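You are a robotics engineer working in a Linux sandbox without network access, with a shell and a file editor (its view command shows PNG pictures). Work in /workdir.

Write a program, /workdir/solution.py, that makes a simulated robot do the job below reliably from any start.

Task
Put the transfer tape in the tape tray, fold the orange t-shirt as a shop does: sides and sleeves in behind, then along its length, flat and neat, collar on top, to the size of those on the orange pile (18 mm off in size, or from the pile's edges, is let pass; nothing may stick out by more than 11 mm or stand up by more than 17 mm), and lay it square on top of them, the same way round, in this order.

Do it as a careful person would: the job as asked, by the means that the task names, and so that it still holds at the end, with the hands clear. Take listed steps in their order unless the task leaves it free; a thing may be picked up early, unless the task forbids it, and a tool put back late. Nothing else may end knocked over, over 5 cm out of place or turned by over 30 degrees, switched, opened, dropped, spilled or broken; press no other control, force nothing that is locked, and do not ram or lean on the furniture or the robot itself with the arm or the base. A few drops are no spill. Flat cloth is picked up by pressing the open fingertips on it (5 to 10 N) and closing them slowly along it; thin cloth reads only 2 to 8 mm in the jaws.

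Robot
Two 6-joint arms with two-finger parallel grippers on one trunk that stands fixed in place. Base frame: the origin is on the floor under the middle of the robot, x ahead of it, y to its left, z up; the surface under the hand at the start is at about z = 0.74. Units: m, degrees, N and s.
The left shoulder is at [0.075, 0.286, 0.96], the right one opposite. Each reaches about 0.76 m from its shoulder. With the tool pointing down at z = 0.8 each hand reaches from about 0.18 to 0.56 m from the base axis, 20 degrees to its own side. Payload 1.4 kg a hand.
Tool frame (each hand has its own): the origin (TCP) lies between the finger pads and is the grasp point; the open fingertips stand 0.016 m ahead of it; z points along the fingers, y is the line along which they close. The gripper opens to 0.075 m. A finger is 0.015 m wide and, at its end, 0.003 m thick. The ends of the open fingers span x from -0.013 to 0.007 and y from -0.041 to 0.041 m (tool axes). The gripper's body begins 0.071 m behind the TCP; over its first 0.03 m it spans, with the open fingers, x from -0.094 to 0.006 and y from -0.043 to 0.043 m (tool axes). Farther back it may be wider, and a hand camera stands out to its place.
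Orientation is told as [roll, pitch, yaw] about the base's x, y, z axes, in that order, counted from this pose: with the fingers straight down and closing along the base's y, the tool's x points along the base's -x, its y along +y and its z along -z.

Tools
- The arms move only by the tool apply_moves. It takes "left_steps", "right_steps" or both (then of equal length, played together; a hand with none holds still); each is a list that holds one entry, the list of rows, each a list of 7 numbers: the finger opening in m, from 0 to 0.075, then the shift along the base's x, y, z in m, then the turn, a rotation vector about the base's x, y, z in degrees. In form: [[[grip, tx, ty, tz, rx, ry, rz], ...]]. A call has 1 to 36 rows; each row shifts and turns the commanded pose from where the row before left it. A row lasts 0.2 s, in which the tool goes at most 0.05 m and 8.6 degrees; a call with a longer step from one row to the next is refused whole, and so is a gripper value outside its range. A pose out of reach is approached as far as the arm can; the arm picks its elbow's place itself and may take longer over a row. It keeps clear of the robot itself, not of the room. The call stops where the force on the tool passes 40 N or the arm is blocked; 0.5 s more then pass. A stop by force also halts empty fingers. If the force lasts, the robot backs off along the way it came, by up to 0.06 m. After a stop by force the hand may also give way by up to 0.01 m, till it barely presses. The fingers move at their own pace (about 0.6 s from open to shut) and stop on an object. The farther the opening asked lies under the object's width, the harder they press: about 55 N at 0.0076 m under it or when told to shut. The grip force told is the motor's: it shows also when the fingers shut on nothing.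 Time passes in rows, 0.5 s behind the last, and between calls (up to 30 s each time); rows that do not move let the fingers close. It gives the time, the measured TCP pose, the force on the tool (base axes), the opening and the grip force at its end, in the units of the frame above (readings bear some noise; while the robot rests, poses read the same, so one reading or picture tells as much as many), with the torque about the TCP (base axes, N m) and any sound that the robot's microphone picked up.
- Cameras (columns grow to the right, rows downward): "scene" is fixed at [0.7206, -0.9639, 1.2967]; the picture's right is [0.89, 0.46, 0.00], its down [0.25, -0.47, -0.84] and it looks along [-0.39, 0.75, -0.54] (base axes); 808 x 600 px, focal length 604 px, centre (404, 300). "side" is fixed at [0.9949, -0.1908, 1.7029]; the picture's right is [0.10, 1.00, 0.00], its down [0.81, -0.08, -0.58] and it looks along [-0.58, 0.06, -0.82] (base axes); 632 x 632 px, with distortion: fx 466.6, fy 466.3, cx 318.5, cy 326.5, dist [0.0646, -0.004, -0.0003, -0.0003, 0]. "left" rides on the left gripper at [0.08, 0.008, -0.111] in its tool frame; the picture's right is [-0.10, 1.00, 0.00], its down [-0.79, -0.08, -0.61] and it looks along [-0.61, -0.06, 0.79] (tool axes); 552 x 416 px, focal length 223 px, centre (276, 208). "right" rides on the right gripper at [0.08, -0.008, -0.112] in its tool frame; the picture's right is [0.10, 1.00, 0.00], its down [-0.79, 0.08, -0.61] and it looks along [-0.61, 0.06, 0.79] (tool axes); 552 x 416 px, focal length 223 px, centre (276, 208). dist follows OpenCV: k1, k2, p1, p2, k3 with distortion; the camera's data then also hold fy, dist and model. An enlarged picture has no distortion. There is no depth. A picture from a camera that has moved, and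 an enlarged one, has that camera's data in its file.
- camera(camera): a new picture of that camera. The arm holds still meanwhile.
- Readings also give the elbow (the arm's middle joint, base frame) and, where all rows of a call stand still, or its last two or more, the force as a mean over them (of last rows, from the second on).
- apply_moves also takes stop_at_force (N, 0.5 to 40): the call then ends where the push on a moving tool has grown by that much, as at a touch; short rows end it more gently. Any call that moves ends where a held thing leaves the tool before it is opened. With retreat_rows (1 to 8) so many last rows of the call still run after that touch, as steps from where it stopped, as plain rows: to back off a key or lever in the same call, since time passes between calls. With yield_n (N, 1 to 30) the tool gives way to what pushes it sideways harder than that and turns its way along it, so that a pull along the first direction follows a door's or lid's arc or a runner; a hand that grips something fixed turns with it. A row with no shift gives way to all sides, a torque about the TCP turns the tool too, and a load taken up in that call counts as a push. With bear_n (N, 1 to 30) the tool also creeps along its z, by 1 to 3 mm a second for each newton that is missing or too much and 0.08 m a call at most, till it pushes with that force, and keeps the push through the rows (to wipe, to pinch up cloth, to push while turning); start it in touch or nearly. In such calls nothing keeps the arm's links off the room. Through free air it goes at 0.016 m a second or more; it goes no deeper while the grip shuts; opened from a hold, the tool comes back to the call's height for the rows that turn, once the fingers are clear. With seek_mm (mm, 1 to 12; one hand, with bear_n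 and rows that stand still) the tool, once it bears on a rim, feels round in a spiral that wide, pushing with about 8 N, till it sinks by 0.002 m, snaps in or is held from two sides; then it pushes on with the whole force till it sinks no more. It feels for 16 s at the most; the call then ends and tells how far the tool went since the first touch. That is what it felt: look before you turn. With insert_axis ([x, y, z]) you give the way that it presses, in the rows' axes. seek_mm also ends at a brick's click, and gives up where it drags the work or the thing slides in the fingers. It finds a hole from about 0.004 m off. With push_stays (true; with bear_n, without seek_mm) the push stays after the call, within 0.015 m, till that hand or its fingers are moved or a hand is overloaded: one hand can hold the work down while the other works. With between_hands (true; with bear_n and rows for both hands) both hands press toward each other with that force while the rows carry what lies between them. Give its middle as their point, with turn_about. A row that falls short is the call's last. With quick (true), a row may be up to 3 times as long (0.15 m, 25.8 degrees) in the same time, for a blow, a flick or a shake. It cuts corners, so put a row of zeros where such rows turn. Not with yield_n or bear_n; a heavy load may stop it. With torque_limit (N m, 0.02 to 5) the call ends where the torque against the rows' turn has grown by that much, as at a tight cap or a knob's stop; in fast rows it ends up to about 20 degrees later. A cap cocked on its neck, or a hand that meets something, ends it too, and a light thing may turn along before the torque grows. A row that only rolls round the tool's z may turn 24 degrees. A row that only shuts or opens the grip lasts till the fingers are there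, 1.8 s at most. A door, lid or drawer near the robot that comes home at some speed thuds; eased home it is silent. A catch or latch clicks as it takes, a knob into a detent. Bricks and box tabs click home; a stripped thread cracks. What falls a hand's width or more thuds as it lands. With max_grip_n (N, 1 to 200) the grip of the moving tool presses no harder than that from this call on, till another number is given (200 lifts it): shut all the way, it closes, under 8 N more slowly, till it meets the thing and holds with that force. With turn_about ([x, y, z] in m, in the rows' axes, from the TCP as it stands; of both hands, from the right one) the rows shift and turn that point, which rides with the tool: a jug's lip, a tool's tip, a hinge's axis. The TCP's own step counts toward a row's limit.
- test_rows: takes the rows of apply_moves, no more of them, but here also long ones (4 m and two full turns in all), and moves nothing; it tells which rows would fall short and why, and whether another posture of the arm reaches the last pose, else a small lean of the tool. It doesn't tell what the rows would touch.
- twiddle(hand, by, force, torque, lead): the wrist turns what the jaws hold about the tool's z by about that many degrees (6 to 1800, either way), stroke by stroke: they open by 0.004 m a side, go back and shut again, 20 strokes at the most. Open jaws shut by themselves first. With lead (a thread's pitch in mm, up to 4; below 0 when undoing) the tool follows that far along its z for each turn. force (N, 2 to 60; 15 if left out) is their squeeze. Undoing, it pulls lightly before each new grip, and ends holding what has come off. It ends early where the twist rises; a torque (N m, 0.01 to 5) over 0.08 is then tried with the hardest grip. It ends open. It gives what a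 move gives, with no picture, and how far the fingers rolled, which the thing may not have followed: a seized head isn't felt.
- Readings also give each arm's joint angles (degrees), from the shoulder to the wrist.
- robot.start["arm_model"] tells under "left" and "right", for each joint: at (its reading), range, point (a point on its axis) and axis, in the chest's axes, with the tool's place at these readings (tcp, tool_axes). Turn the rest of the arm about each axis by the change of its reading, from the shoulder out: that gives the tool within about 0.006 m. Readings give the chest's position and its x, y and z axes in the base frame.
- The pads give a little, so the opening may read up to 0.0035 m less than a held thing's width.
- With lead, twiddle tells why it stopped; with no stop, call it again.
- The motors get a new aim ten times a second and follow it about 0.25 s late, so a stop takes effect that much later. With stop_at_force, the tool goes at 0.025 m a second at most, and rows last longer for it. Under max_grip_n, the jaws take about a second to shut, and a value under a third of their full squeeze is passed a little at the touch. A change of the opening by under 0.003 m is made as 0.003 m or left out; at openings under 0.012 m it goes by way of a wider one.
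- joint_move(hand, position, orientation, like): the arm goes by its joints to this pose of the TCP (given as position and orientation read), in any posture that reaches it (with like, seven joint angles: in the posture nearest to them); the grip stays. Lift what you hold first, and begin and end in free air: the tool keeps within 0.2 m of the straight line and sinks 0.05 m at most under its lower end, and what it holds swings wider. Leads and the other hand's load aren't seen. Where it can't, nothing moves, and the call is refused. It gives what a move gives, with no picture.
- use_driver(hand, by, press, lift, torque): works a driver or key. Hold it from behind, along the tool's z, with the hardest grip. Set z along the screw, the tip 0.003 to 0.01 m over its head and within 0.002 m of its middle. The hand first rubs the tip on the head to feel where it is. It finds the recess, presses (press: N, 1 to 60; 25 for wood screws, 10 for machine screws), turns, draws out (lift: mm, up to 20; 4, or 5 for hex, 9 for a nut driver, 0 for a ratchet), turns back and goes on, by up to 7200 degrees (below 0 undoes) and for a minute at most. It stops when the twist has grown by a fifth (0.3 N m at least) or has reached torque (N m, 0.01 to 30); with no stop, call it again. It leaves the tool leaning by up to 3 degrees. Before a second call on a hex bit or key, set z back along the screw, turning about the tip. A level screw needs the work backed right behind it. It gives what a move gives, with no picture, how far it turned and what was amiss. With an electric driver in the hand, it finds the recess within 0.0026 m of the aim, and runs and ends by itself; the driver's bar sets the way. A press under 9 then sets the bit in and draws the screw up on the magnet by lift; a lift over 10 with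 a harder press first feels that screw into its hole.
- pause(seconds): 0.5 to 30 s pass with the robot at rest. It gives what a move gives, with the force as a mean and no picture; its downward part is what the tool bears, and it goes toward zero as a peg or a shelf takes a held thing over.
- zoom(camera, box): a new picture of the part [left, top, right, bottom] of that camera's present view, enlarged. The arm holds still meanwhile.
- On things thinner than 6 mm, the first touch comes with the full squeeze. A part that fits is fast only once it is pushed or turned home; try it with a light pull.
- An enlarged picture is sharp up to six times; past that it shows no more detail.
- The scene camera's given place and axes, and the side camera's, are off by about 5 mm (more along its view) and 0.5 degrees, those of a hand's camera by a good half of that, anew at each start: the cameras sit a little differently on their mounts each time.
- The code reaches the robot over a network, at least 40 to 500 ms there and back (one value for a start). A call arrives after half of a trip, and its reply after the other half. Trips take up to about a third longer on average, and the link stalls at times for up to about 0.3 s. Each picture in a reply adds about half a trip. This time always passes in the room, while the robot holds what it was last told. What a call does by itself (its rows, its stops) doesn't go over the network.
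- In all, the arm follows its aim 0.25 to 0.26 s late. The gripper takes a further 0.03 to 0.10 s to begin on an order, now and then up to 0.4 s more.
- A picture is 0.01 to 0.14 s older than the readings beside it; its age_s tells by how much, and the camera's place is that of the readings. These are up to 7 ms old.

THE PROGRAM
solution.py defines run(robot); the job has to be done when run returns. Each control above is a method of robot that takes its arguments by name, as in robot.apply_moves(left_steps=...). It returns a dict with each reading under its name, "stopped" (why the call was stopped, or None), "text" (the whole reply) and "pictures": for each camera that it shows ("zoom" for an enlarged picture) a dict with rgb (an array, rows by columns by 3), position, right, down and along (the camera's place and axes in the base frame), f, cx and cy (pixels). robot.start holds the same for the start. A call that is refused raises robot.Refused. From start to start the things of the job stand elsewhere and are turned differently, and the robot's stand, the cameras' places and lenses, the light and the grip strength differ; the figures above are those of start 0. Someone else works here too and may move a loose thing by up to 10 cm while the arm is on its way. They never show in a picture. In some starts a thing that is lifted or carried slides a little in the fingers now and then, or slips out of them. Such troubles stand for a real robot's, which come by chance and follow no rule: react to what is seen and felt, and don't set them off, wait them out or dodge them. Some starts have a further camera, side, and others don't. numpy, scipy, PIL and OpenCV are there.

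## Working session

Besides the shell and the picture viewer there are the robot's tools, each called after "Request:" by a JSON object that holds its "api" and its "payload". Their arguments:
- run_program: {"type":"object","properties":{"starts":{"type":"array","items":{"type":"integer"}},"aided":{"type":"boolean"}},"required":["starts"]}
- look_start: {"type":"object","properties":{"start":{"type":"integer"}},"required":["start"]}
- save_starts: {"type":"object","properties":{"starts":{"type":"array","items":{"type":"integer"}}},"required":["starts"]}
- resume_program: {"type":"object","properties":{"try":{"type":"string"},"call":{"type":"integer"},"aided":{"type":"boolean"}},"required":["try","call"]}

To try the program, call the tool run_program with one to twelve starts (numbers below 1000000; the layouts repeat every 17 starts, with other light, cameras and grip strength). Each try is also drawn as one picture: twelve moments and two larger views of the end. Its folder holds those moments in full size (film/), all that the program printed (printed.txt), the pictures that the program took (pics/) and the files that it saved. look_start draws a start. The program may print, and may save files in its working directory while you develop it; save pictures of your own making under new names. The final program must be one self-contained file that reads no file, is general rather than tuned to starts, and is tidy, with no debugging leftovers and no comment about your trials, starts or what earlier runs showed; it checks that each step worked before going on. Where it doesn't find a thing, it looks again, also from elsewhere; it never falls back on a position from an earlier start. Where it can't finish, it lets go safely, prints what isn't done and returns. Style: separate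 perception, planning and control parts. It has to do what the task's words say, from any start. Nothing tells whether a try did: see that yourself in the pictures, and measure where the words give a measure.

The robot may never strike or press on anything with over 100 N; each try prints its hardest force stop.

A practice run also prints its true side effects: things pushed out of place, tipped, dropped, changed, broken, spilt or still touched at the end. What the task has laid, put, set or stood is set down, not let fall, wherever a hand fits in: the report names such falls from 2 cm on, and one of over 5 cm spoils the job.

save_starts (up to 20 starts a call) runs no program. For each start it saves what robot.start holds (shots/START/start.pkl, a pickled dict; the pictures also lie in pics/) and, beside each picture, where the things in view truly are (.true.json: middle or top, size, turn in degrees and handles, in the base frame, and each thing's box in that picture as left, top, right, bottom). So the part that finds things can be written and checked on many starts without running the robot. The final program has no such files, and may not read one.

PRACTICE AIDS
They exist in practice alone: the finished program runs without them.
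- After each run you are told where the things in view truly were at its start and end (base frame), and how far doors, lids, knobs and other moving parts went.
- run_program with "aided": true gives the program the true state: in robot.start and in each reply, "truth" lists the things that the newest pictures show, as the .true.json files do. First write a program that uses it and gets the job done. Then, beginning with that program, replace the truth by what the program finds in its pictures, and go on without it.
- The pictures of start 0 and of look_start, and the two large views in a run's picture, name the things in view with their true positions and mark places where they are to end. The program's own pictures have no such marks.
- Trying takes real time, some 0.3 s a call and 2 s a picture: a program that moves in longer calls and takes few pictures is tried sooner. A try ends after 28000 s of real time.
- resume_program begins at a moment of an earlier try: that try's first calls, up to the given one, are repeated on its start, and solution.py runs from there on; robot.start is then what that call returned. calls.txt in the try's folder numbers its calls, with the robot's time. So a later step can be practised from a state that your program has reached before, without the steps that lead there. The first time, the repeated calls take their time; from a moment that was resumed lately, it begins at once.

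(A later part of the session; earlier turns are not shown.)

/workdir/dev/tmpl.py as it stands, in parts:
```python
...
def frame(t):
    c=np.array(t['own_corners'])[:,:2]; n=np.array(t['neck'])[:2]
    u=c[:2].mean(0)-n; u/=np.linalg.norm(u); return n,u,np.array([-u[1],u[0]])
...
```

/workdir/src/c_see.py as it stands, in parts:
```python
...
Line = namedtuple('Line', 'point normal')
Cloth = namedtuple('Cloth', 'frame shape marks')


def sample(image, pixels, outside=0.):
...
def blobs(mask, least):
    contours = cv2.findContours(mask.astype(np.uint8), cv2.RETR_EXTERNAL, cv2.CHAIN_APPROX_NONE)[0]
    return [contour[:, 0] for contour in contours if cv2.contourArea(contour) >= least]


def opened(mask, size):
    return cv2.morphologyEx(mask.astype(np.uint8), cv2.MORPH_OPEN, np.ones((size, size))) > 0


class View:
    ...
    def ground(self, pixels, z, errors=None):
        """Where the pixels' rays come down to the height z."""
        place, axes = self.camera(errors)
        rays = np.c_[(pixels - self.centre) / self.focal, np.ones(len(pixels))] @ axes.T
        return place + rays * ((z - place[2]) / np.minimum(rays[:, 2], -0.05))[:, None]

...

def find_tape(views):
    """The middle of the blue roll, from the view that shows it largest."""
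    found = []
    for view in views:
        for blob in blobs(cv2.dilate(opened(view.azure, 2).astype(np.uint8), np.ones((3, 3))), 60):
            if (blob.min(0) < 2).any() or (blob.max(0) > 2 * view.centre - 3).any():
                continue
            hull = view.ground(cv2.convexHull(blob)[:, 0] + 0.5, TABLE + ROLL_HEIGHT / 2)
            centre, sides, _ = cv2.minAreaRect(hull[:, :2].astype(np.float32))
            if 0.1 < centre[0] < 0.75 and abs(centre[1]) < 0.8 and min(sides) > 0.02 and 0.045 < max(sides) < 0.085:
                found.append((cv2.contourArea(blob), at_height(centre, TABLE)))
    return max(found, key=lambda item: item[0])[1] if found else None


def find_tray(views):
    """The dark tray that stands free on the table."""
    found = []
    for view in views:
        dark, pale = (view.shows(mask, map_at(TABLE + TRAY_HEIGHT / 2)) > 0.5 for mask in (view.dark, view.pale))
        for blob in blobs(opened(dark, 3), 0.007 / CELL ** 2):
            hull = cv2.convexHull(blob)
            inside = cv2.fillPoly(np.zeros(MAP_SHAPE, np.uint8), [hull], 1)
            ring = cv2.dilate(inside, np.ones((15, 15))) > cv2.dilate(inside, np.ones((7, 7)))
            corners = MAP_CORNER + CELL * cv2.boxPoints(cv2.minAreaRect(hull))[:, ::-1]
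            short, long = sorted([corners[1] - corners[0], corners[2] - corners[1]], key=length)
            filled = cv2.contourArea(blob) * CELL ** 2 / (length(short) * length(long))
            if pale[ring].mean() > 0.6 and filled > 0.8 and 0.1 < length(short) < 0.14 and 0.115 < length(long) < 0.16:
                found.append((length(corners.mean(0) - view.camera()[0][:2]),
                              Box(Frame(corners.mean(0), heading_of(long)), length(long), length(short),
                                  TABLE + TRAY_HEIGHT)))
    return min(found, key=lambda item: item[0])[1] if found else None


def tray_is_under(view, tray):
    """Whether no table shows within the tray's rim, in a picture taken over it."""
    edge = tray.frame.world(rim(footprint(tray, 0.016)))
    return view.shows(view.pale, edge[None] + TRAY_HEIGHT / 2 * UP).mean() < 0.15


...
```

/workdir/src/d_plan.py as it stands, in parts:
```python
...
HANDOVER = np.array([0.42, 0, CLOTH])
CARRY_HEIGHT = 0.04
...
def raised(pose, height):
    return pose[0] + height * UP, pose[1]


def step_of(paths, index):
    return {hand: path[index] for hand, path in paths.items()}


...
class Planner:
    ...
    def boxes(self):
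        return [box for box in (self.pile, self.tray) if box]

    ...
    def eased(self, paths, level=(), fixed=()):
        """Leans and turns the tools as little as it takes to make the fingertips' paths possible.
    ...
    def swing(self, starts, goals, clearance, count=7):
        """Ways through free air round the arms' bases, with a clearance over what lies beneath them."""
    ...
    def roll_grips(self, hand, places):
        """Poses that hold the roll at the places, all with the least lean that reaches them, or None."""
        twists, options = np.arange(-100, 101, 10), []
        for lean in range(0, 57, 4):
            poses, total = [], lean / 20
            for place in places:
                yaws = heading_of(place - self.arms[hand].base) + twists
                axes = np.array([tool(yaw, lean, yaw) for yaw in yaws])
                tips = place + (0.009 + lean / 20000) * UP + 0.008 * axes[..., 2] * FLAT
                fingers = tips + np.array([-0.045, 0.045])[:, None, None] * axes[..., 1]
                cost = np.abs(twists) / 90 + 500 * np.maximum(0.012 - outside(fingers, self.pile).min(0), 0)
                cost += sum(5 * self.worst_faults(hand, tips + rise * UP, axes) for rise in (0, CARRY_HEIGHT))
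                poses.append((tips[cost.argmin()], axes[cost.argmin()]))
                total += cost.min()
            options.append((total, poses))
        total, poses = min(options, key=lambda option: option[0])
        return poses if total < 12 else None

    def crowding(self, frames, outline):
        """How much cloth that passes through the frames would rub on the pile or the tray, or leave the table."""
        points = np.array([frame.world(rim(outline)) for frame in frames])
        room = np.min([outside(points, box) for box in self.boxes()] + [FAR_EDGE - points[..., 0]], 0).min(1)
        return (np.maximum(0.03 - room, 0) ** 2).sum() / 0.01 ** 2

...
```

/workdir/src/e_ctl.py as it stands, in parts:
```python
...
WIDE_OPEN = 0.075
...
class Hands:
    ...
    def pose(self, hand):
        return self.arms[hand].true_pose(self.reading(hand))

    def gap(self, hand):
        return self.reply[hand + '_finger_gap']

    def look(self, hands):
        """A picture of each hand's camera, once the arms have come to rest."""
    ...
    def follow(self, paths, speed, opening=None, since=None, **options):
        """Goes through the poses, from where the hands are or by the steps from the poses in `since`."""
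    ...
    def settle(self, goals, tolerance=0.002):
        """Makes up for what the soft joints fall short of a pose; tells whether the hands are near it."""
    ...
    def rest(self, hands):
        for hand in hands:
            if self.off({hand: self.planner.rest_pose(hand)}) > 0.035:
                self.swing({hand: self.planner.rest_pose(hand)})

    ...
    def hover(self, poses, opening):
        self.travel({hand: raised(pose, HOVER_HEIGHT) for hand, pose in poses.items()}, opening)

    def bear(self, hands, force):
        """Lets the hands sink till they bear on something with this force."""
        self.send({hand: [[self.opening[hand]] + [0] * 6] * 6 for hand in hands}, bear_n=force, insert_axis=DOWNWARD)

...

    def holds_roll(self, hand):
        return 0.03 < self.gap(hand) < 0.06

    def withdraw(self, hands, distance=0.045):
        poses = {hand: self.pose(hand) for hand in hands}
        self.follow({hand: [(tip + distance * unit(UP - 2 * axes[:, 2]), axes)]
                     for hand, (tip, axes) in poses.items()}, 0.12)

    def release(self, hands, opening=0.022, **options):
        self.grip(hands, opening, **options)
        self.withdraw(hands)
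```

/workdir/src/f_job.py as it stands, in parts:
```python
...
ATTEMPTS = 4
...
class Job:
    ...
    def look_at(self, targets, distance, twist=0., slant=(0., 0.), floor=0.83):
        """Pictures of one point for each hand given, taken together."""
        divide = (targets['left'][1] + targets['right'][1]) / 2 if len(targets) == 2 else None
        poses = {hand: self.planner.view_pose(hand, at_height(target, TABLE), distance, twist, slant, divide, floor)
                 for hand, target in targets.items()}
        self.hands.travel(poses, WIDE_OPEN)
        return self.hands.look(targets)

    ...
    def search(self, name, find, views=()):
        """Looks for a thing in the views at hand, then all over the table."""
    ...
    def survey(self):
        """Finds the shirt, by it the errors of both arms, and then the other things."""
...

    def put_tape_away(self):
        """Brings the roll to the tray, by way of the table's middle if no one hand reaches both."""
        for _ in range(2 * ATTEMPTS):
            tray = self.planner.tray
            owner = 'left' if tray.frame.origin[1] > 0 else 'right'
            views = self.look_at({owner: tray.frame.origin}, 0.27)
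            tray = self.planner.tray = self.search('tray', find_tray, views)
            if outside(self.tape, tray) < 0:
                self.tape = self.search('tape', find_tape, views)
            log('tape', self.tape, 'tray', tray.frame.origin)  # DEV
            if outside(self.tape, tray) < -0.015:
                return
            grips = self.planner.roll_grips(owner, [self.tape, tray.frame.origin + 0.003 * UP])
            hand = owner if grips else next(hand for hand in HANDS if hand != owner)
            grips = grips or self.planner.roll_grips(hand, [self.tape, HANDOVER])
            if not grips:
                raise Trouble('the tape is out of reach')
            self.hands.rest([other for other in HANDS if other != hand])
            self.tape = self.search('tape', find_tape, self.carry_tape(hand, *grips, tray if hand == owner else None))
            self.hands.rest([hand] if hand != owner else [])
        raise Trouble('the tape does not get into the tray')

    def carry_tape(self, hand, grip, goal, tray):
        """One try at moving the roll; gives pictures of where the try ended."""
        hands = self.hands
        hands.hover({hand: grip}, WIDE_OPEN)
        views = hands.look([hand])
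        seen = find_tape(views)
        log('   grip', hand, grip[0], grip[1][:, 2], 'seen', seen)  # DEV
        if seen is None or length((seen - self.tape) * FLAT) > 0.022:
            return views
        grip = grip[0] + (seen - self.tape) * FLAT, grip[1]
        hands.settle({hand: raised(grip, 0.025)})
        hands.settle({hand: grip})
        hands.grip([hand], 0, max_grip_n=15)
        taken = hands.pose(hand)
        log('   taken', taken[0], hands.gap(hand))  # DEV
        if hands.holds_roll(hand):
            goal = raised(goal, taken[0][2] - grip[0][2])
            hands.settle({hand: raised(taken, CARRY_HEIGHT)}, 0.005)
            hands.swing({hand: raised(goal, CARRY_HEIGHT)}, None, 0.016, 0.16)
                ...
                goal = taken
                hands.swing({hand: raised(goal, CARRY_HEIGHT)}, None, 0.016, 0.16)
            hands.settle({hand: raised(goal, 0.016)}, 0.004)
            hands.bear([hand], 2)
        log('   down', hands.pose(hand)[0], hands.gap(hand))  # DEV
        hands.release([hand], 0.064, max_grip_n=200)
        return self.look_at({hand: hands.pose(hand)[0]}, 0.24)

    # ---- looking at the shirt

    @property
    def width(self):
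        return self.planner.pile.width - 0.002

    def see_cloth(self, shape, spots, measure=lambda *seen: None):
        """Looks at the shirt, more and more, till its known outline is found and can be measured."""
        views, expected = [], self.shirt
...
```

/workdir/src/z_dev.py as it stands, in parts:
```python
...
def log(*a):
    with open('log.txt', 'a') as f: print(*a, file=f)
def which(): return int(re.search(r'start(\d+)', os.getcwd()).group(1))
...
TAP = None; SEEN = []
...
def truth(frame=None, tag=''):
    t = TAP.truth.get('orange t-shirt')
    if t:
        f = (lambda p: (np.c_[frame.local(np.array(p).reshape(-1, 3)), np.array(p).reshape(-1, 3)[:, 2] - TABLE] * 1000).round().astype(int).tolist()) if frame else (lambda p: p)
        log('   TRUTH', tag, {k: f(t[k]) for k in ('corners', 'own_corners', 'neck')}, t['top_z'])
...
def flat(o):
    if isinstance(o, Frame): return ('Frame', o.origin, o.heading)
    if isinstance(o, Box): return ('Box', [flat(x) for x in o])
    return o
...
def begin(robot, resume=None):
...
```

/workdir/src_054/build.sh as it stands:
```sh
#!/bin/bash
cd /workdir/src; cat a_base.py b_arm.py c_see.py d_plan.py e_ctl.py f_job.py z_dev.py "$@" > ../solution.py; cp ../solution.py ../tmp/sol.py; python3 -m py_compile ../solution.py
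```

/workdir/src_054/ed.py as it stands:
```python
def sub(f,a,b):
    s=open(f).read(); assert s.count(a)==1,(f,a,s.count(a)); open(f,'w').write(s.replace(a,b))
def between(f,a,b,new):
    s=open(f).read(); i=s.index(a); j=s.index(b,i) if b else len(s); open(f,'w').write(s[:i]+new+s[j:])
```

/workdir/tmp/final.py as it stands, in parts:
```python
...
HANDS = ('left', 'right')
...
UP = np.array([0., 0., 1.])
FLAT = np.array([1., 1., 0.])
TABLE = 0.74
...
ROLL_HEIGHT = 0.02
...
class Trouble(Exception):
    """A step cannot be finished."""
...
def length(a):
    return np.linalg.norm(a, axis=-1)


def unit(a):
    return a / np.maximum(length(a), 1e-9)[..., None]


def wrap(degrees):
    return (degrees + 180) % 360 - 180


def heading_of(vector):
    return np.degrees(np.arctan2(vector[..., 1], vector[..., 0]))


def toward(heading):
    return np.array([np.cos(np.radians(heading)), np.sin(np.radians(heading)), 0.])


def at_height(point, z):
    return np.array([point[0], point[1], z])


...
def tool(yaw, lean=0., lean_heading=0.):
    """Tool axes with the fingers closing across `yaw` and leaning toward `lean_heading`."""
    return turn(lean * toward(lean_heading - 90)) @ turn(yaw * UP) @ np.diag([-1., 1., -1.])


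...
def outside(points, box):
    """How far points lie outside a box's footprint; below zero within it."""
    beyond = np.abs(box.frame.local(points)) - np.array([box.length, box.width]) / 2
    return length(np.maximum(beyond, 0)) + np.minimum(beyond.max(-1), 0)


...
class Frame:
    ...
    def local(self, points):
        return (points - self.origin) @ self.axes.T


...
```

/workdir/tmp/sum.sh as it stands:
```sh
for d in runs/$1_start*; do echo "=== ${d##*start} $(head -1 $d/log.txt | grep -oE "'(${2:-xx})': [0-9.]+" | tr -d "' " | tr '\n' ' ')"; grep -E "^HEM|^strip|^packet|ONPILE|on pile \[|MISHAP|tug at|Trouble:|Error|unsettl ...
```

View /workdir/tmp/m.png

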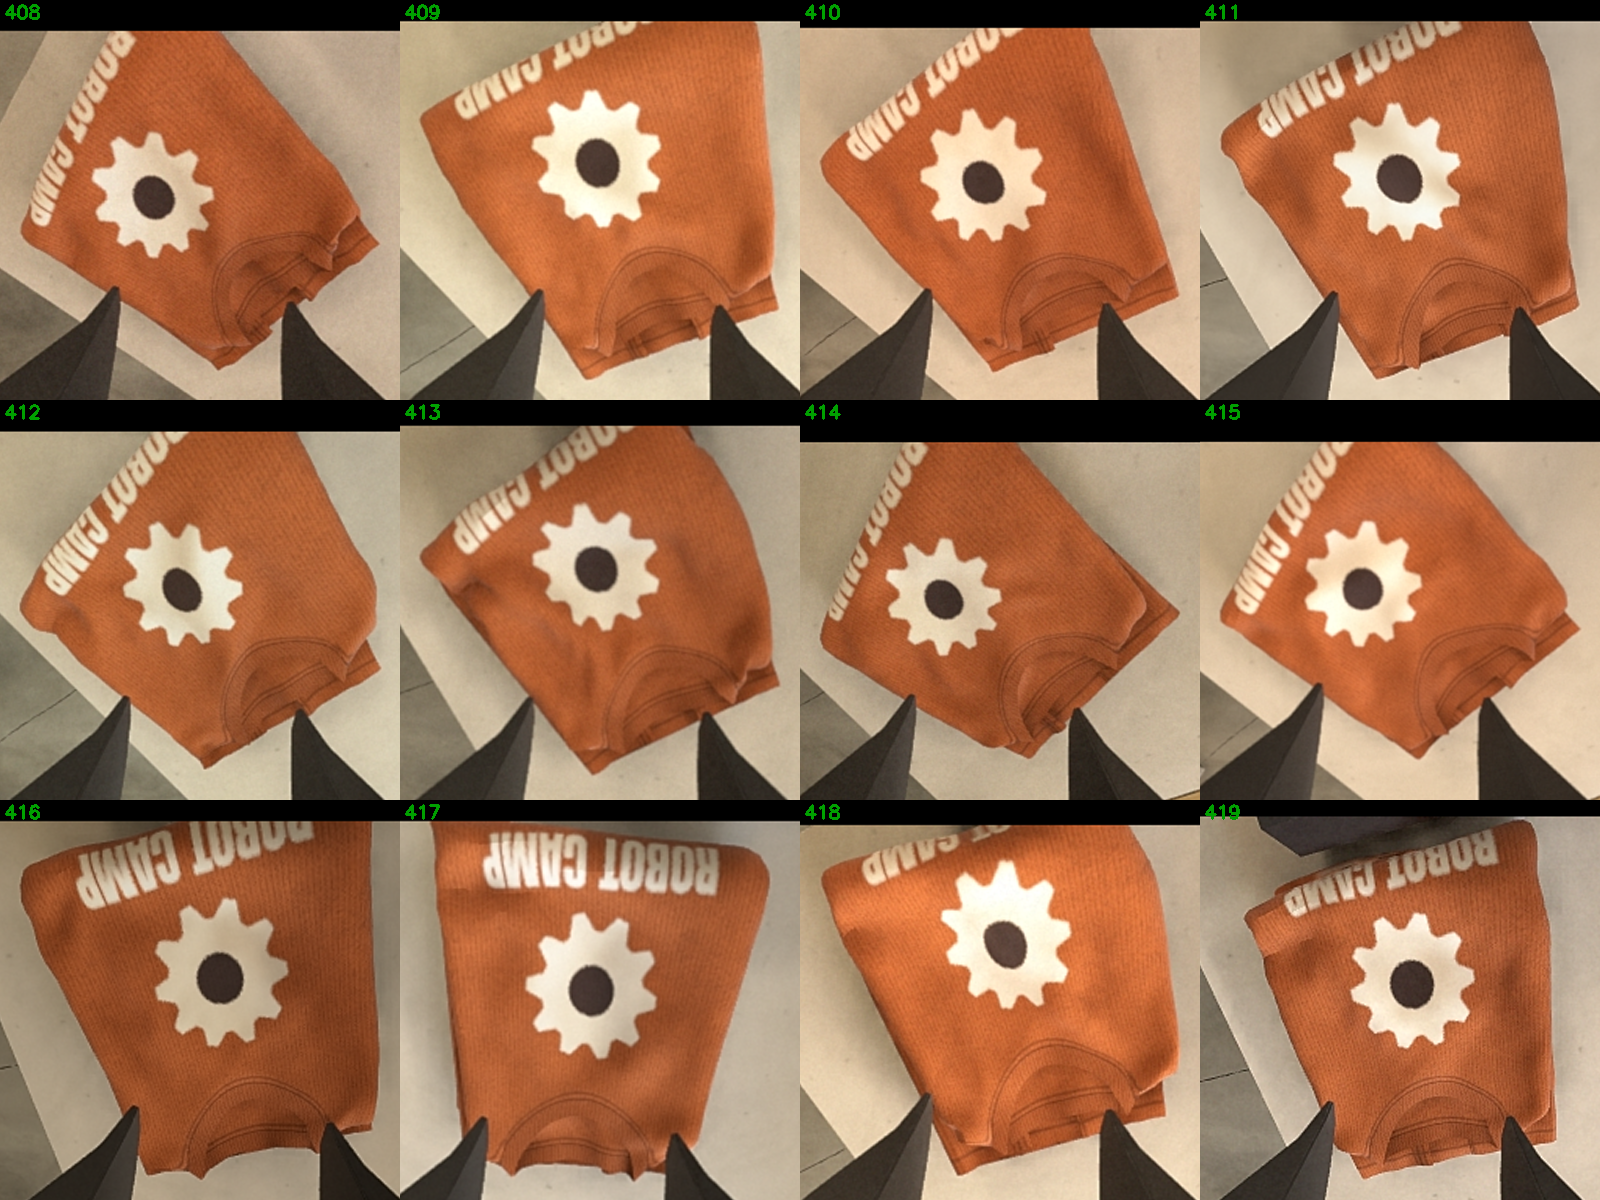

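```bash
cd /workdir/src; cat > /tmp/e4.py <<'EOF'
import sys; sys.path.insert(0,'/workdir/src')
from ed import *
sub('c_see.py','''Cloth = namedtuple('Cloth', 'frame shape marks')
''','''Cloth = namedtuple('Cloth', 'frame shape marks')
Roll = namedtuple('Roll', 'centre axis on_edge')
''')
between('c_see.py','def find_tape(','def find_tray(','''def find_tape(views):
    """The blue roll, from the view that shows it largest; it looks narrow along its axis if it stands on edge."""
    found = []
    for view in views:
        for blob in blobs(cv2.dilate(opened(view.azure, 2).astype(np.uint8), np.ones((3, 3))), 60):
            if (blob.min(0) < 2).any() or (blob.max(0) > 2 * view.centre - 3).any():
                continue
            hull = view.ground(cv2.convexHull(blob)[:, 0] + 0.5, TABLE + ROLL_HEIGHT / 2)
            centre, sides, angle = cv2.minAreaRect(hull[:, :2].astype(np.float32))
            if 0.1 < centre[0] < 0.75 and abs(centre[1]) < 0.8 and min(sides) > 0.02 and 0.045 < max(sides) < 0.085:
                log('   roll', np.round(sides, 3), cv2.contourArea(blob))  # DEV
                found.append((cv2.contourArea(blob), Roll(at_height(centre, TABLE), toward(angle + 90 * np.argmin(sides)),
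                                                          min(sides) < 0.045)))
    return max(found, key=lambda item: item[0])[1] if found else None


''')
sub('c_see.py','''                found.append((cv2.contourArea(blob), Roll(at_height(centre, TABLE), toward(angle + 90 * np.argmin(sides)),
                                                          min(sides) < 0.045)))
''','''                roll = Roll(at_height(centre, TABLE), toward(angle + 90 * np.argmin(sides)), min(sides) < 0.045)
                found.append((cv2.contourArea(blob), roll))
''')
sub('d_plan.py','''                cost = np.abs(twists) / 90 + 500 * np.maximum(0.012 - outside(fingers, self.pile).min(0), 0)
''','''                cost = np.abs(twists) / 90 + sum(500 * np.maximum(0.012 - outside(fingers, box).min(0), 0)
                                                 for box in self.boxes() if outside(place, box) > 0)
''')
sub('d_plan.py','''    def crowding(self''','''    def upset(self, roll):
        """Whether the roll stands on edge, or is so near the tray's rim that it may lean on it."""
        return roll.on_edge or abs(outside(roll.centre, self.tray)) < 0.035

    def nudge(self, roll):
        """A stroke of the nearer hand, away from the tray's rim and just over it, that lays an upset roll flat."""
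        hand = min(HANDS, key=lambda hand: length(roll.centre - self.arms[hand].base))
        way = unit((roll.centre - self.tray.frame.origin) * FLAT) * np.sign(outside(roll.centre, self.tray))
        if roll.on_edge:
            way = roll.axis * np.sign(roll.axis @ way)
        middle, axes = at_height(roll.centre, self.tray.top + 0.007), tool(heading_of(roll.centre - self.arms[hand].base))
        return self.eased({hand: [(middle + reach * way, axes) for reach in (-0.048, -0.018, 0.012)]})

    def crowding(self''')
sub('d_plan.py','''        middle, axes = at_height(roll.centre, self.tray.top + 0.007), tool(heading_of(roll.centre - self.arms[hand].base))
''','''        middle = at_height(roll.centre, self.tray.top + 0.007)
        axes = tool(heading_of(middle - self.arms[hand].base))
''')
between('e_ctl.py','    def holds_roll(','    def withdraw(','''    def holds_roll(self, hand):
        if self.reply['stopped']:
            self.grip([hand], 0)
        return 0.03 < self.gap(hand) < 0.06

    def ferry(self, hand, start, goal):
        """Lifts the roll and takes it over the goal; tells whether it is still in the hand."""
        if self.holds_roll(hand):
            self.settle({hand: raised(start, CARRY_HEIGHT)}, 0.005)
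        if self.holds_roll(hand):
            self.swing({hand: raised(goal, CARRY_HEIGHT)}, None, 0.016, 0.16)
        if self.holds_roll(hand):
            self.settle({hand: raised(goal, CARRY_HEIGHT)}, 0.005)
        return self.holds_roll(hand)

    def set_down(self, hand, goal):
        """Sets the roll down and lets go; fingers that have lost it rise before they open."""
        if self.holds_roll(hand):
            self.settle({hand: raised(goal, 0.016)}, 0.004)
        if self.holds_roll(hand):
            self.bear([hand], 2)
        if not self.holds_roll(hand) and self.gap(hand) < 0.006:
            print('The tape is not in the hand.')
            self.withdraw([hand], 0.03)
        log('   down', self.pose(hand)[0], self.gap(hand))  # DEV
        self.release([hand], 0.064, max_grip_n=200)

    def stroke(self, paths):
        """Draws the shut fingers lightly along a path."""
        self.hover(step_of(paths, 0), 0.002)
        self.settle({hand: raised(path[0], 0.02) for hand, path in paths.items()}, 0.004)
        self.settle(step_of(paths, 0))
        self.follow(step_of(paths, slice(1, None)), 0.04)
        log('   stroked', *[(1000 * (self.pose(h)[0] - p[-1][0])).round(1) for h, p in paths.items()], self.planner.last)  # DEV
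        self.withdraw(paths)

''')
between('f_job.py','    def put_tape_away(','    # ---- looking at the shirt','''    def put_tape_away(self):
        """Brings the roll to the tray, by way of the table's middle if no one hand reaches both."""
        nudged = np.zeros(3)
        for _ in range(3 * ATTEMPTS):
            owner = 'left' if self.planner.tray.frame.origin[1] > 0 else 'right'
            views = self.look_at({owner: self.planner.tray.frame.origin}, 0.27)
            tray = self.planner.tray = self.search('tray', find_tray, views)
            if outside(self.tape.centre, tray) < 0:
                self.tape = self.search('tape', find_tape, views)
            log('tape', self.tape, 'tray', tray.frame.origin, 'beyond %.3f' % outside(self.tape.centre, tray), TAP.truth.get('transfer tape', {}).get('centre'))  # DEV
            # A roll that has stayed in its place under a nudge lies flat.
            if self.planner.upset(self.tape) and length(self.tape.centre - nudged) > 0.008:
                nudged, views = self.tape.centre, self.nudge_tape()
            elif outside(self.tape.centre, tray) < -0.02:
                return
            else:
                views = self.move_tape(owner)
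            self.tape = self.search('tape', find_tape, views)
        raise Trouble('the tape does not get into the tray')

    def nudge_tape(self):
        paths = self.planner.nudge(self.tape)
        self.hands.rest([hand for hand in HANDS if hand not in paths])
        self.hands.stroke(paths)
        views = self.look_at(dict.fromkeys(paths, self.tape.centre), 0.24)
        self.hands.rest(paths)
        return views

    def move_tape(self, owner):
        """Takes the roll to the tray, or else to where the hand on the tray's side reaches it."""
        tray, hand = self.planner.tray, owner
        grips = self.planner.roll_grips(hand, [self.tape.centre, tray.frame.origin + 0.003 * UP])
        if not grips:
            tray, hand = None, next(hand for hand in HANDS if hand != owner)
            grips = self.planner.roll_grips(hand, [self.tape.centre, HANDOVER])
        if not grips:
            raise Trouble('the tape is out of reach')
        self.hands.rest([other for other in HANDS if other != hand])
        views = self.carry_tape(hand, *grips, tray)
        self.hands.rest([hand] if hand != owner else [])
        return views

    def carry_tape(self, hand, grip, goal, tray):
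        """One try at moving the roll; gives pictures of where the try ended."""
        hands = self.hands
        hands.hover({hand: grip}, WIDE_OPEN)
        views = hands.look([hand])
        seen = find_tape(views)
        log('   grip', hand, grip[0], grip[1][:, 2], 'seen', seen)  # DEV
        if seen is None or length(seen.centre - self.tape.centre) > 0.022:
            return views
        grip = grip[0] + seen.centre - self.tape.centre, grip[1]
        hands.settle({hand: raised(grip, 0.025)})
        hands.settle({hand: grip})
        hands.grip([hand], 0, max_grip_n=15)
        taken = hands.pose(hand)
        log('   taken', taken[0], hands.gap(hand))  # DEV
        goal = raised(goal, taken[0][2] - grip[0][2])
        if hands.ferry(hand, taken, goal) and tray and not tray_is_under(hands.look([hand])[0], tray):
            log('   tray gone')  # DEV
            hands.ferry(hand, goal, taken)
            goal = taken
        hands.set_down(hand, goal)
        return self.look_at({hand: hands.pose(hand)[0]}, 0.24)

''')
EOF
python3 /tmp/e4.py; cat > x8.py <<'EOF'
def main(robot):
    job = begin(robot); hands = job.hands; pl = job.planner
    job.survey(); job.put_tape_away()
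    rng = np.random.default_rng(which())
    for n in range(8):
        tray = pl.tray; side = rng.integers(4) * 90 + rng.uniform(-35, 35); off = rng.uniform(-0.022, 0.018)
        d = toward(side); r = min(np.array([tray.length, tray.width]) / 2 / np.maximum(np.abs(tray.frame.axes @ d), 1e-6))
        spot = tray.frame.origin + (r + off) * d
        tr = pl.tray; pl.tray = None; grips = pl.roll_grips('left', [job.tape.centre + 0.004 * UP, spot]); pl.tray = tr
        if not grips or outside(job.tape.centre, tray) > -0.045: 
            log('SKIP', outside(job.tape.centre, tray))
            if not grips: continue
            # recentre with closing along the nearer wall
            loc = tray.frame.local(job.tape.centre); slack = np.array([tray.length, tray.width]) / 2 - np.abs(loc)
            yaws = tray.frame.heading + (90 if slack.argmax() == 0 else 0) + np.array([0, 180]); yaw = min(yaws, key=lambda y: abs(wrap(y - heading_of(job.tape.centre - hands.arms['left'].base))))
            grips[0] = pl.eased({'left': [(job.tape.centre + 0.014 * UP, tool(yaw))]}, level=[0])['left'][0]
        g, goal = grips
        hands.hover({'left': g}, 0.066); hands.settle({'left': raised(g, 0.025)}); hands.settle({'left': g}); hands.grip(['left'], 0, max_grip_n=15)
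        if hands.ferry('left', hands.pose('left'), goal): hands.grip(['left'], 0.062, 0.062, max_grip_n=200)
        else: hands.set_down('left', goal)
        hands.withdraw(['left'])
        views = job.look_at({'left': hands.pose('left')[0]}, 0.24); job.tape = job.search('tape', find_tape, views)
        log('DROP', n, 'side %.0f off %.0f' % (side, 1000 * off), TAP.truth['transfer tape']['centre'], TAP.truth['tape tray']['centre'])
        try: job.put_tape_away()
        except Trouble as e: log('TROUBLE', e)
        log('AFTER', n, TAP.truth['transfer tape']['centre'], TAP.truth['tape tray']['centre'], TAP.truth['tape tray']['yaw'])
EOF
./build.sh x8.py
```

```text
(no output)
```

Request:
{"api": "run_program", "payload": {"starts": [391,395,399,411], "aided": true}}

```text
start 391: the program ran to its end; ended at 515 s after 449 calls; force stops 0; side effects: camp tray was pushed out of place; picture: runs/056_start391/film.png
truly, at the start (base frame, m): transfer tape middle [0.602, -0.542, 0.75], turned -166.0 degrees; tape tray top [0.5, 0.3, 0.744], turned -90.0 degrees; orange t-shirt middle [0.42, -0.09, 0.742], its own corners (two of the hem, then the upper outer ends) [[0.691, -0.255, 0.742], [0.667, 0.109, 0.743], [0.276, 0.176, 0.743], [0.311, -0.372, 0.743]], the middle of its top edge [0.196, -0.104, 0.742], 100% lying open; folded orange t-shirt middle [0.277, -0.566, 0.771], turned -91.0 degrees; folded orange t-shirt middle [0.275, -0.576, 0.75], turned -94.0 degrees; tape tray middle [0.5, 0.3, 0.754], turned -90.0 degrees
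truly, at the end (base frame, m): transfer tape middle [0.475, 0.493, 0.765], turned -151.0 degrees; tape tray top [0.435, 0.505, 0.757], turned -155.0 degrees; orange t-shirt middle [0.42, -0.09, 0.742], its own corners (two of the hem, then the upper outer ends) [[0.691, -0.255, 0.742], [0.667, 0.109, 0.743], [0.276, 0.176, 0.742], [0.311, -0.372, 0.742]], the middle of its top edge [0.196, -0.104, 0.742], 100% lying open; tape tray middle [0.435, 0.504, 0.766], turned -155.0 degrees; folded orange t-shirt middle [0.277, -0.566, 0.771], turned -91.0 degrees
truly, parts that move: blue mailer tuck flap turns from 90 (shut) to 0 (open) degrees: -0 at the start, -0 to -0 on the way, -0 at the end
The tape is not in the hand.

start 395: the program ran to its end; ended at 664 s after 490 calls; force stops 0; side effects: camp tray was pushed out of place; picture: runs/056_start395/film.png
truly, at the start (base frame, m): transfer tape middle [0.505, -0.285, 0.75], turned -176.0 degrees; tape tray top [0.55, 0.35, 0.744], turned -90.0 degrees; orange t-shirt middle [0.415, -0.042, 0.742], its own corners (two of the hem, then the upper outer ends) [[0.678, -0.219, 0.742], [0.671, 0.145, 0.743], [0.283, 0.229, 0.743], [0.294, -0.319, 0.743]], the middle of its top edge [0.191, -0.047, 0.742], 100% lying open; folded orange t-shirt middle [0.359, -0.536, 0.771], turned -88.0 degrees; folded orange t-shirt middle [0.357, -0.544, 0.75], turned -91.0 degrees; tape tray middle [0.55, 0.35, 0.754], turned -90.0 degrees
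truly, at the end (base frame, m): transfer tape middle [0.599, 0.301, 0.754], turned -28.0 degrees; tape tray top [0.592, 0.3, 0.744], turned -2.0 degrees; orange t-shirt middle [0.414, -0.042, 0.742], its own corners (two of the hem, then the upper outer ends) [[0.676, -0.217, 0.742], [0.667, 0.145, 0.742], [0.282, 0.23, 0.742], [0.294, -0.319, 0.742]], the middle of its top edge [0.191, -0.047, 0.742], 100% lying open; tape tray middle [0.592, 0.3, 0.754], turned -2.0 degrees; folded orange t-shirt middle [0.359, -0.536, 0.771], turned -88.0 degrees; folded orange t-shirt middle [0.357, -0.544, 0.75], turned -91.0 degrees; mailer leaflet middle [0.871, 0.03, 0.873], turned 90.0 degrees
The tape is not in the hand.
The tape is not in the hand.

start 399: the program ran to its end; ended at 708 s after 498 calls; force stops 0; side effects: camp tray was pushed out of place; picture: runs/056_start399/film.png
truly, at the start (base frame, m): transfer tape middle [0.534, -0.359, 0.75], turned -86.0 degrees; tape tray top [0.55, 0.5, 0.744], turned -90.0 degrees; orange t-shirt middle [0.475, 0.08, 0.742], its own corners (two of the hem, then the upper outer ends) [[0.741, -0.094, 0.742], [0.728, 0.27, 0.743], [0.339, 0.35, 0.743], [0.357, -0.199, 0.743]], the middle of its top edge [0.251, 0.072, 0.742], 100% lying open; folded orange t-shirt middle [0.322, -0.356, 0.771], turned -84.0 degrees; folded orange t-shirt middle [0.324, -0.36, 0.75], turned -86.0 degrees; tape tray middle [0.55, 0.5, 0.754], turned -90.0 degrees
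truly, at the end (base frame, m): transfer tape middle [0.494, 0.503, 0.754], turned 79.0 degrees; tape tray top [0.493, 0.503, 0.744], turned -79.0 degrees; orange t-shirt middle [0.476, 0.08, 0.742], its own corners (two of the hem, then the upper outer ends) [[0.74, -0.094, 0.742], [0.728, 0.27, 0.743], [0.339, 0.349, 0.742], [0.358, -0.193, 0.742]], the middle of its top edge [0.253, 0.071, 0.742], 100% lying open; tape tray middle [0.493, 0.503, 0.754], turned -79.0 degrees; folded orange t-shirt middle [0.322, -0.356, 0.771], turned -84.0 degrees; folded orange t-shirt middle [0.324, -0.36, 0.75], turned -86.0 degrees
The tape is not in the hand.

start 411: the program ran to its end; ended at 593 s after 458 calls; force stops 0; side effects: transfer tape was let fall 3 cm into its place; picture: runs/056_start411/film.png
truly, at the start (base frame, m): transfer tape middle [0.529, -0.421, 0.75], turned -23.0 degrees; tape tray top [0.5, 0.45, 0.744], turned -90.0 degrees; orange t-shirt middle [0.429, 0.049, 0.742], its own corners (two of the hem, then the upper outer ends) [[0.678, -0.147, 0.742], [0.698, 0.217, 0.743], [0.318, 0.331, 0.743], [0.287, -0.217, 0.743]], the middle of its top edge [0.205, 0.062, 0.742], 100% lying open; folded orange t-shirt middle [0.318, -0.399, 0.771], turned -82.0 degrees; folded orange t-shirt middle [0.32, -0.402, 0.75], turned -85.0 degrees; tape tray middle [0.5, 0.45, 0.754], turned -90.0 degrees
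truly, at the end (base frame, m): transfer tape middle [0.519, 0.501, 0.754], turned 89.0 degrees; tape tray top [0.516, 0.492, 0.744], turned -93.0 degrees; orange t-shirt middle [0.421, 0.058, 0.742], its own corners (two of the hem, then the upper outer ends) [[0.647, -0.148, 0.742], [0.693, 0.212, 0.742], [0.317, 0.336, 0.741], [0.299, -0.204, 0.742]], the middle of its top edge [0.201, 0.07, 0.742], 100% lying open; folded orange t-shirt middle [0.318, -0.399, 0.771], turned -82.0 degrees; folded orange t-shirt middle [0.32, -0.402, 0.75], turned -85.0 degrees
truly, parts that move: blue mailer tuck flap turns from 90 (shut) to 0 (open) degrees: -0 at the start, -0 to -0 on the way, -0 at the end
The tape is not in the hand.
```

```bash
cd /workdir; for s in 391 395 399 411; do echo == $s; grep -E "^DROP|^AFTER|^tape|stroked|TROUBLE|SKIP|taken|Error|STOPPED" runs/056_start$s/log.txt | sed -E 's/Roll\(centre=array\(\[ ?([^,]*), *([^,]*),.*on_edge=(np\.)?(T|F).*beyond/\1 \2 \4/; s/\(np.float64\((.{4})[^)]*\), array(.*)\)/\1 \2/; s/ +/ /g; s/, /,/g; s/taken \[([^]]*)\]/tk/' | sed -n '/DROP/,$p' | tr '\n' '|' | sed 's/|DROP/\nDROP/g'; echo; done
```

```text
== 391
DROP 0 side 31 off -0 [0.624,0.351,0.75] [0.5,0.3,0.754]|tape 0.6247 0.3501 F 0.065 [0.624,0.351,0.75]| tk 0.0495|tape 0.5089 0.3015 F -0.051 [0.505,0.3,0.754]|AFTER 0 [0.505,0.3,0.754] [0.5,0.3,0.754] -90.0
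DROP 1 side 21 off 8 [0.623,0.323,0.75] [0.5,0.3,0.754]|tape 0.623 0.3231 F 0.063 [0.623,0.323,0.75]| tk 0.0502|tape 0.509 0.3047 F -0.051 [0.505,0.302,0.754]|AFTER 1 [0.505,0.302,0.754] [0.5,0.3,0.754] -90.0
DROP 2 side 276 off -2 [0.508,0.261,0.766] [0.5,0.3,0.754]|TROUBLE the tray is not to be seen|AFTER 2 [0.508,0.261,0.766] [0.5,0.3,0.754] -90.0|SKIP -0.025399621725082366
DROP 3 side 178 off 3 [0.488,0.274,0.754] [0.473,0.304,0.754]|tape 0.4911 0.2735 F -0.038 [0.488,0.274,0.754]|AFTER 3 [0.488,0.274,0.754] [0.473,0.304,0.754] -94.0|SKIP -0.0381793245895849
DROP 4 side 119 off 14 [0.433,0.388,0.754] [0.453,0.42,0.754]|TROUBLE the tray is not to be seen|AFTER 4 [0.433,0.388,0.754] [0.453,0.42,0.754] -166.0|SKIP 0.015815654201083357
DROP 5 side 297 off -13 [0.502,0.246,0.75] [0.453,0.42,0.754]|tape 0.5051 0.2465 F 0.126 [0.502,0.246,0.75]| tk 0.049|tape 0.4561 0.4247 F -0.054 [0.453,0.422,0.754]|AFTER 5 [0.453,0.422,0.754] [0.453,0.42,0.754] -166.0
DROP 6 side 298 off -12 [0.49,0.406,0.769] [0.453,0.42,0.754]|tape 0.5018 0.4094 T -0.026 [0.49,0.406,0.769]| stroked [-1.4 -0.9 -1.9] 0.00 ([0.,1.,0.])|tape 0.4969 0.436 T -0.023 [0.487,0.431,0.769]| stroked [-1.2 1.3 0. ] 6.53 ([2.,5.,0.])|TROUBLE the tray is not to be seen|AFTER 6 [0.492,0.406,0.754] [0.453,0.419,0.754] -167.0|SKIP -0.0311923793360177
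DROP 7 side 71 off 14 [0.475,0.493,0.765] [0.435,0.504,0.766]|TROUBLE the tray is not to be seen|AFTER 7 [0.475,0.493,0.765] [0.435,0.504,0.766] -155.0|
== 395
DROP 0 side 100 off 14 [0.548,0.445,0.765] [0.55,0.35,0.754]|tape 0.5626 0.4492 T 0.021 [0.548,0.445,0.765]| stroked [-2.1 -0.9 -6.2] 6.60 ([1.,5.,0.])|tape 0.5245 0.4572 T 0.041 [0.526,0.456,0.765]| stroked [ 0.7 -3. -2.1] 6.73 ([2.,5.,0.])|tape 0.4961 0.4684 F 0.052 [0.493,0.467,0.75]| tk 0.0499|tape 0.5536 0.3517 F -0.054 [0.549,0.35,0.754]|AFTER 0 [0.549,0.35,0.754] [0.55,0.35,0.754] -90.0
DROP 1 side -2 off 11 [0.642,0.343,0.75] [0.55,0.35,0.754]|tape 0.6421 0.3407 F 0.026 [0.642,0.343,0.75]| stroked [-1.4 -0.6 -1.8] 1.05 ([0.,3.,0.])|tape 0.6414 0.3408 F 0.025 [0.642,0.343,0.75]| tk 0.0513|tape 0.5588 0.3505 F -0.045 [0.557,0.351,0.754]|AFTER 1 [0.557,0.351,0.754] [0.55,0.35,0.754] -90.0
DROP 2 side 123 off -14 [0.517,0.401,0.778] [0.55,0.35,0.754]|tape 0.5331 0.4119 F -0.004 [0.517,0.401,0.778]| stroked [ 0.1 -0.2 0.4] 6.60 ([2.,5.,0.])|TROUBLE the tray is not to be seen|AFTER 2 [0.524,0.377,0.754] [0.55,0.35,0.754] -90.0|SKIP -0.03455678939819337
DROP 3 side 169 off 3 [0.524,0.365,0.754] [0.548,0.334,0.754]|TROUBLE the tray is not to be seen|AFTER 3 [0.524,0.365,0.754] [0.548,0.334,0.754] -91.0|SKIP -0.029136581420898446
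DROP 4 side -18 off 2 [0.524,0.348,0.754] [0.55,0.313,0.754]|TROUBLE the tray is not to be seen|AFTER 4 [0.524,0.348,0.754] [0.55,0.313,0.754] -91.0|SKIP -0.036067349910736096
DROP 5 side 279 off 14 [0.56,0.268,0.754] [0.582,0.23,0.754]|TROUBLE the tray is not to be seen|AFTER 5 [0.56,0.268,0.754] [0.582,0.23,0.754] -94.0|SKIP 0.017780963182449372
DROP 6 side 272 off 9 [0.583,0.281,0.754] [0.592,0.3,0.754]|tape 0.5805 0.2839 F -0.036 [0.583,0.281,0.754]|AFTER 6 [0.583,0.281,0.754] [0.592,0.3,0.754] -2.0|SKIP -0.03591996073722836
DROP 7 side 269 off 4 [0.71,0.216,0.765] [0.592,0.3,0.754]|tape 0.7176 0.2133 T 0.069 [0.71,0.216,0.765]| stroked [-2.8 2.3 -6.7] 4.47 ([0.,4.,1.])|tape 0.7044 0.1917 F 0.071 [0.709,0.188,0.75]| tk 0.0499|tape 0.5991 0.2996 F -0.056 [0.599,0.301,0.754]|AFTER 7 [0.599,0.301,0.754] [0.592,0.3,0.754] -2.0|
== 399
DROP 0 side 285 off 1 [0.557,0.467,0.769] [0.55,0.5,0.754]|tape 0.5754 0.4653 T -0.029 [0.557,0.467,0.769]| stroked [ 0.5 -0.3 1.2] 6.41 ([1.,5.,0.])|tape 0.5517 0.4816 T -0.034 [0.554,0.478,0.769]| stroked [ 2.1 -2.1 -1.6] 6.52 ([2.,5.,0.])|tape 0.5429 0.5122 T -0.055 [0.545,0.506,0.769]| stroked [-1.8 -2.9 -4. ] 6.52 ([2.,5.,1.])|tape 0.5302 0.5391 F -0.041 [0.534,0.535,0.754]|AFTER 0 [0.534,0.535,0.754] [0.546,0.512,0.754] -89.0|SKIP -0.04086581230163577
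DROP 1 side 179 off 17 [0.414,0.512,0.75] [0.545,0.512,0.754]|tape 0.4143 0.5161 F 0.074 [0.414,0.512,0.75]| tk 0.0509|tape 0.5391 0.5163 F -0.051 [0.543,0.513,0.754]|AFTER 1 [0.543,0.513,0.754] [0.545,0.512,0.754] -89.0
DROP 2 side 243 off -1 [0.513,0.45,0.778] [0.545,0.512,0.754]|tape 0.5058 0.4482 F -0.000 [0.513,0.45,0.778]| stroked [-1.6 -1.4 -1.9] (np.float64(0.0),array([0.,0.,0.]))|TROUBLE the tray is not to be seen|AFTER 2 [0.524,0.481,0.754] [0.545,0.512,0.754] -89.0|SKIP -0.03708758592605588
DROP 3 side 273 off -6 [0.552,0.479,0.754] [0.547,0.511,0.754]|TROUBLE the tray is not to be seen|AFTER 3 [0.552,0.479,0.754] [0.547,0.511,0.754] -89.0|SKIP -0.031657930612564056
DROP 4 side -18 off 5 [0.64,0.503,0.75] [0.547,0.511,0.754]|tape 0.6418 0.5012 F 0.042 [0.64,0.503,0.75]| tk 0.0499|tape 0.5366 0.5139 F -0.049 [0.541,0.511,0.754]|AFTER 4 [0.541,0.511,0.754] [0.547,0.511,0.754] -89.0
DROP 5 side 94 off -19 [0.535,0.532,0.769] [0.547,0.511,0.754]|tape 0.5309 0.5373 T -0.043 [0.535,0.532,0.769]| stroked [-2.2 -1. -0.6] 0.00 ([1.,2.,0.])|tape 0.5648 0.5404 T -0.035 [0.564,0.532,0.769]| stroked [ 3.8 -2.4 -5.5] 5.57 ([2.,4.,1.])|tape 0.5019 0.536 T -0.040 [0.51,0.529,0.769]| stroked [-0.2 -5.4 -7.1] 6.40 ([2.,5.,1.])|tape 0.481 0.535 F -0.038 [0.479,0.528,0.754]|AFTER 5 [0.479,0.528,0.754] [0.495,0.505,0.754] -78.0|SKIP -0.03804098551072345
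DROP 6 side 203 off -16 [0.466,0.487,0.766] [0.495,0.505,0.754]|TROUBLE the tray is not to be seen|AFTER 6 [0.466,0.487,0.766] [0.495,0.505,0.754] -78.0|SKIP -0.03206331105684718
DROP 7 side 241 off 10 [0.427,0.401,0.765] [0.495,0.505,0.754]|tape 0.4338 0.4032 T 0.030 [0.427,0.401,0.765]| stroked [-1.4 0.3 -4.3] (np.float64(0.0),array([0.,0.,0.]))|tape 0.4087 0.3816 F 0.062 [0.409,0.38,0.75]| tk 0.0512|tape 0.4938 0.5052 F -0.057 [0.494,0.503,0.754]|AFTER 7 [0.494,0.503,0.754] [0.493,0.503,0.754] -79.0|
== 411
DROP 0 side 28 off 18 [0.62,0.496,0.75] [0.5,0.45,0.754]|tape 0.62 0.4946 F 0.056 [0.62,0.496,0.75]| tk 0.0512|tape 0.5102 0.4555 F -0.050 [0.505,0.452,0.754]|AFTER 0 [0.505,0.452,0.754] [0.5,0.45,0.754] -90.0
DROP 1 side 18 off 14 [0.621,0.473,0.75] [0.5,0.45,0.754]|tape 0.6202 0.4707 F 0.056 [0.621,0.473,0.75]| tk 0.0491|tape 0.5118 0.4557 F -0.048 [0.506,0.452,0.754]|AFTER 1 [0.506,0.452,0.754] [0.5,0.45,0.754] -90.0
DROP 2 side 110 off 18 [0.477,0.542,0.763] [0.5,0.45,0.754]|tape 0.4775 0.5421 F 0.022 [0.477,0.542,0.763]| stroked [-0.4 -2.4 -3.7] 6.50 ([2.,5.,0.])|tape 0.4801 0.5854 F 0.018 [0.479,0.583,0.75]| stroked [ 2. -0.1 4.3] 6.56 ([3.,5.,0.])|tape 0.4784 0.5833 F 0.019 [0.479,0.584,0.75]| tk 0.0494|tape 0.4858 0.4877 F -0.050 [0.485,0.488,0.754]|AFTER 2 [0.485,0.488,0.754] [0.494,0.489,0.754] -92.0
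DROP 3 side 105 off -8 [0.474,0.529,0.769] [0.494,0.489,0.754]|TROUBLE the tray is not to be seen|AFTER 3 [0.474,0.529,0.769] [0.494,0.489,0.754] -92.0|SKIP -0.03053184302246318
DROP 4 side 280 off -19 [0.5,0.451,0.769] [0.498,0.487,0.754]|tape 0.5026 0.448 T -0.028 [0.5,0.451,0.769]| stroked [ 0.4 -1.5 -1.2] (np.float64(0.0),array([0.,0.,0.]))|tape 0.5057 0.472 T -0.049 [0.503,0.473,0.769]| stroked [-1.6 -1.3 -3.3] 6.44 ([1.,5.,0.])|tape 0.4887 0.511 F -0.049 [0.489,0.508,0.754]|AFTER 4 [0.489,0.508,0.754] [0.498,0.488,0.754] -93.0
DROP 5 side 196 off -21 [0.523,0.474,0.754] [0.498,0.488,0.754]|TROUBLE the tray is not to be seen|AFTER 5 [0.523,0.474,0.754] [0.498,0.488,0.754] -93.0|SKIP -0.021508740186691216
DROP 6 side 59 off -20 [0.521,0.519,0.754] [0.498,0.488,0.754]|TROUBLE the tray is not to be seen|AFTER 6 [0.521,0.519,0.754] [0.498,0.488,0.754] -93.0|SKIP -0.031071172952651913
DROP 7 side 277 off -2 [0.519,0.501,0.754] [0.516,0.492,0.754]|tape 0.5215 0.5028 F -0.057 [0.519,0.501,0.754]|AFTER 7 [0.519,0.501,0.754] [0.516,0.492,0.754] -93.0|
```

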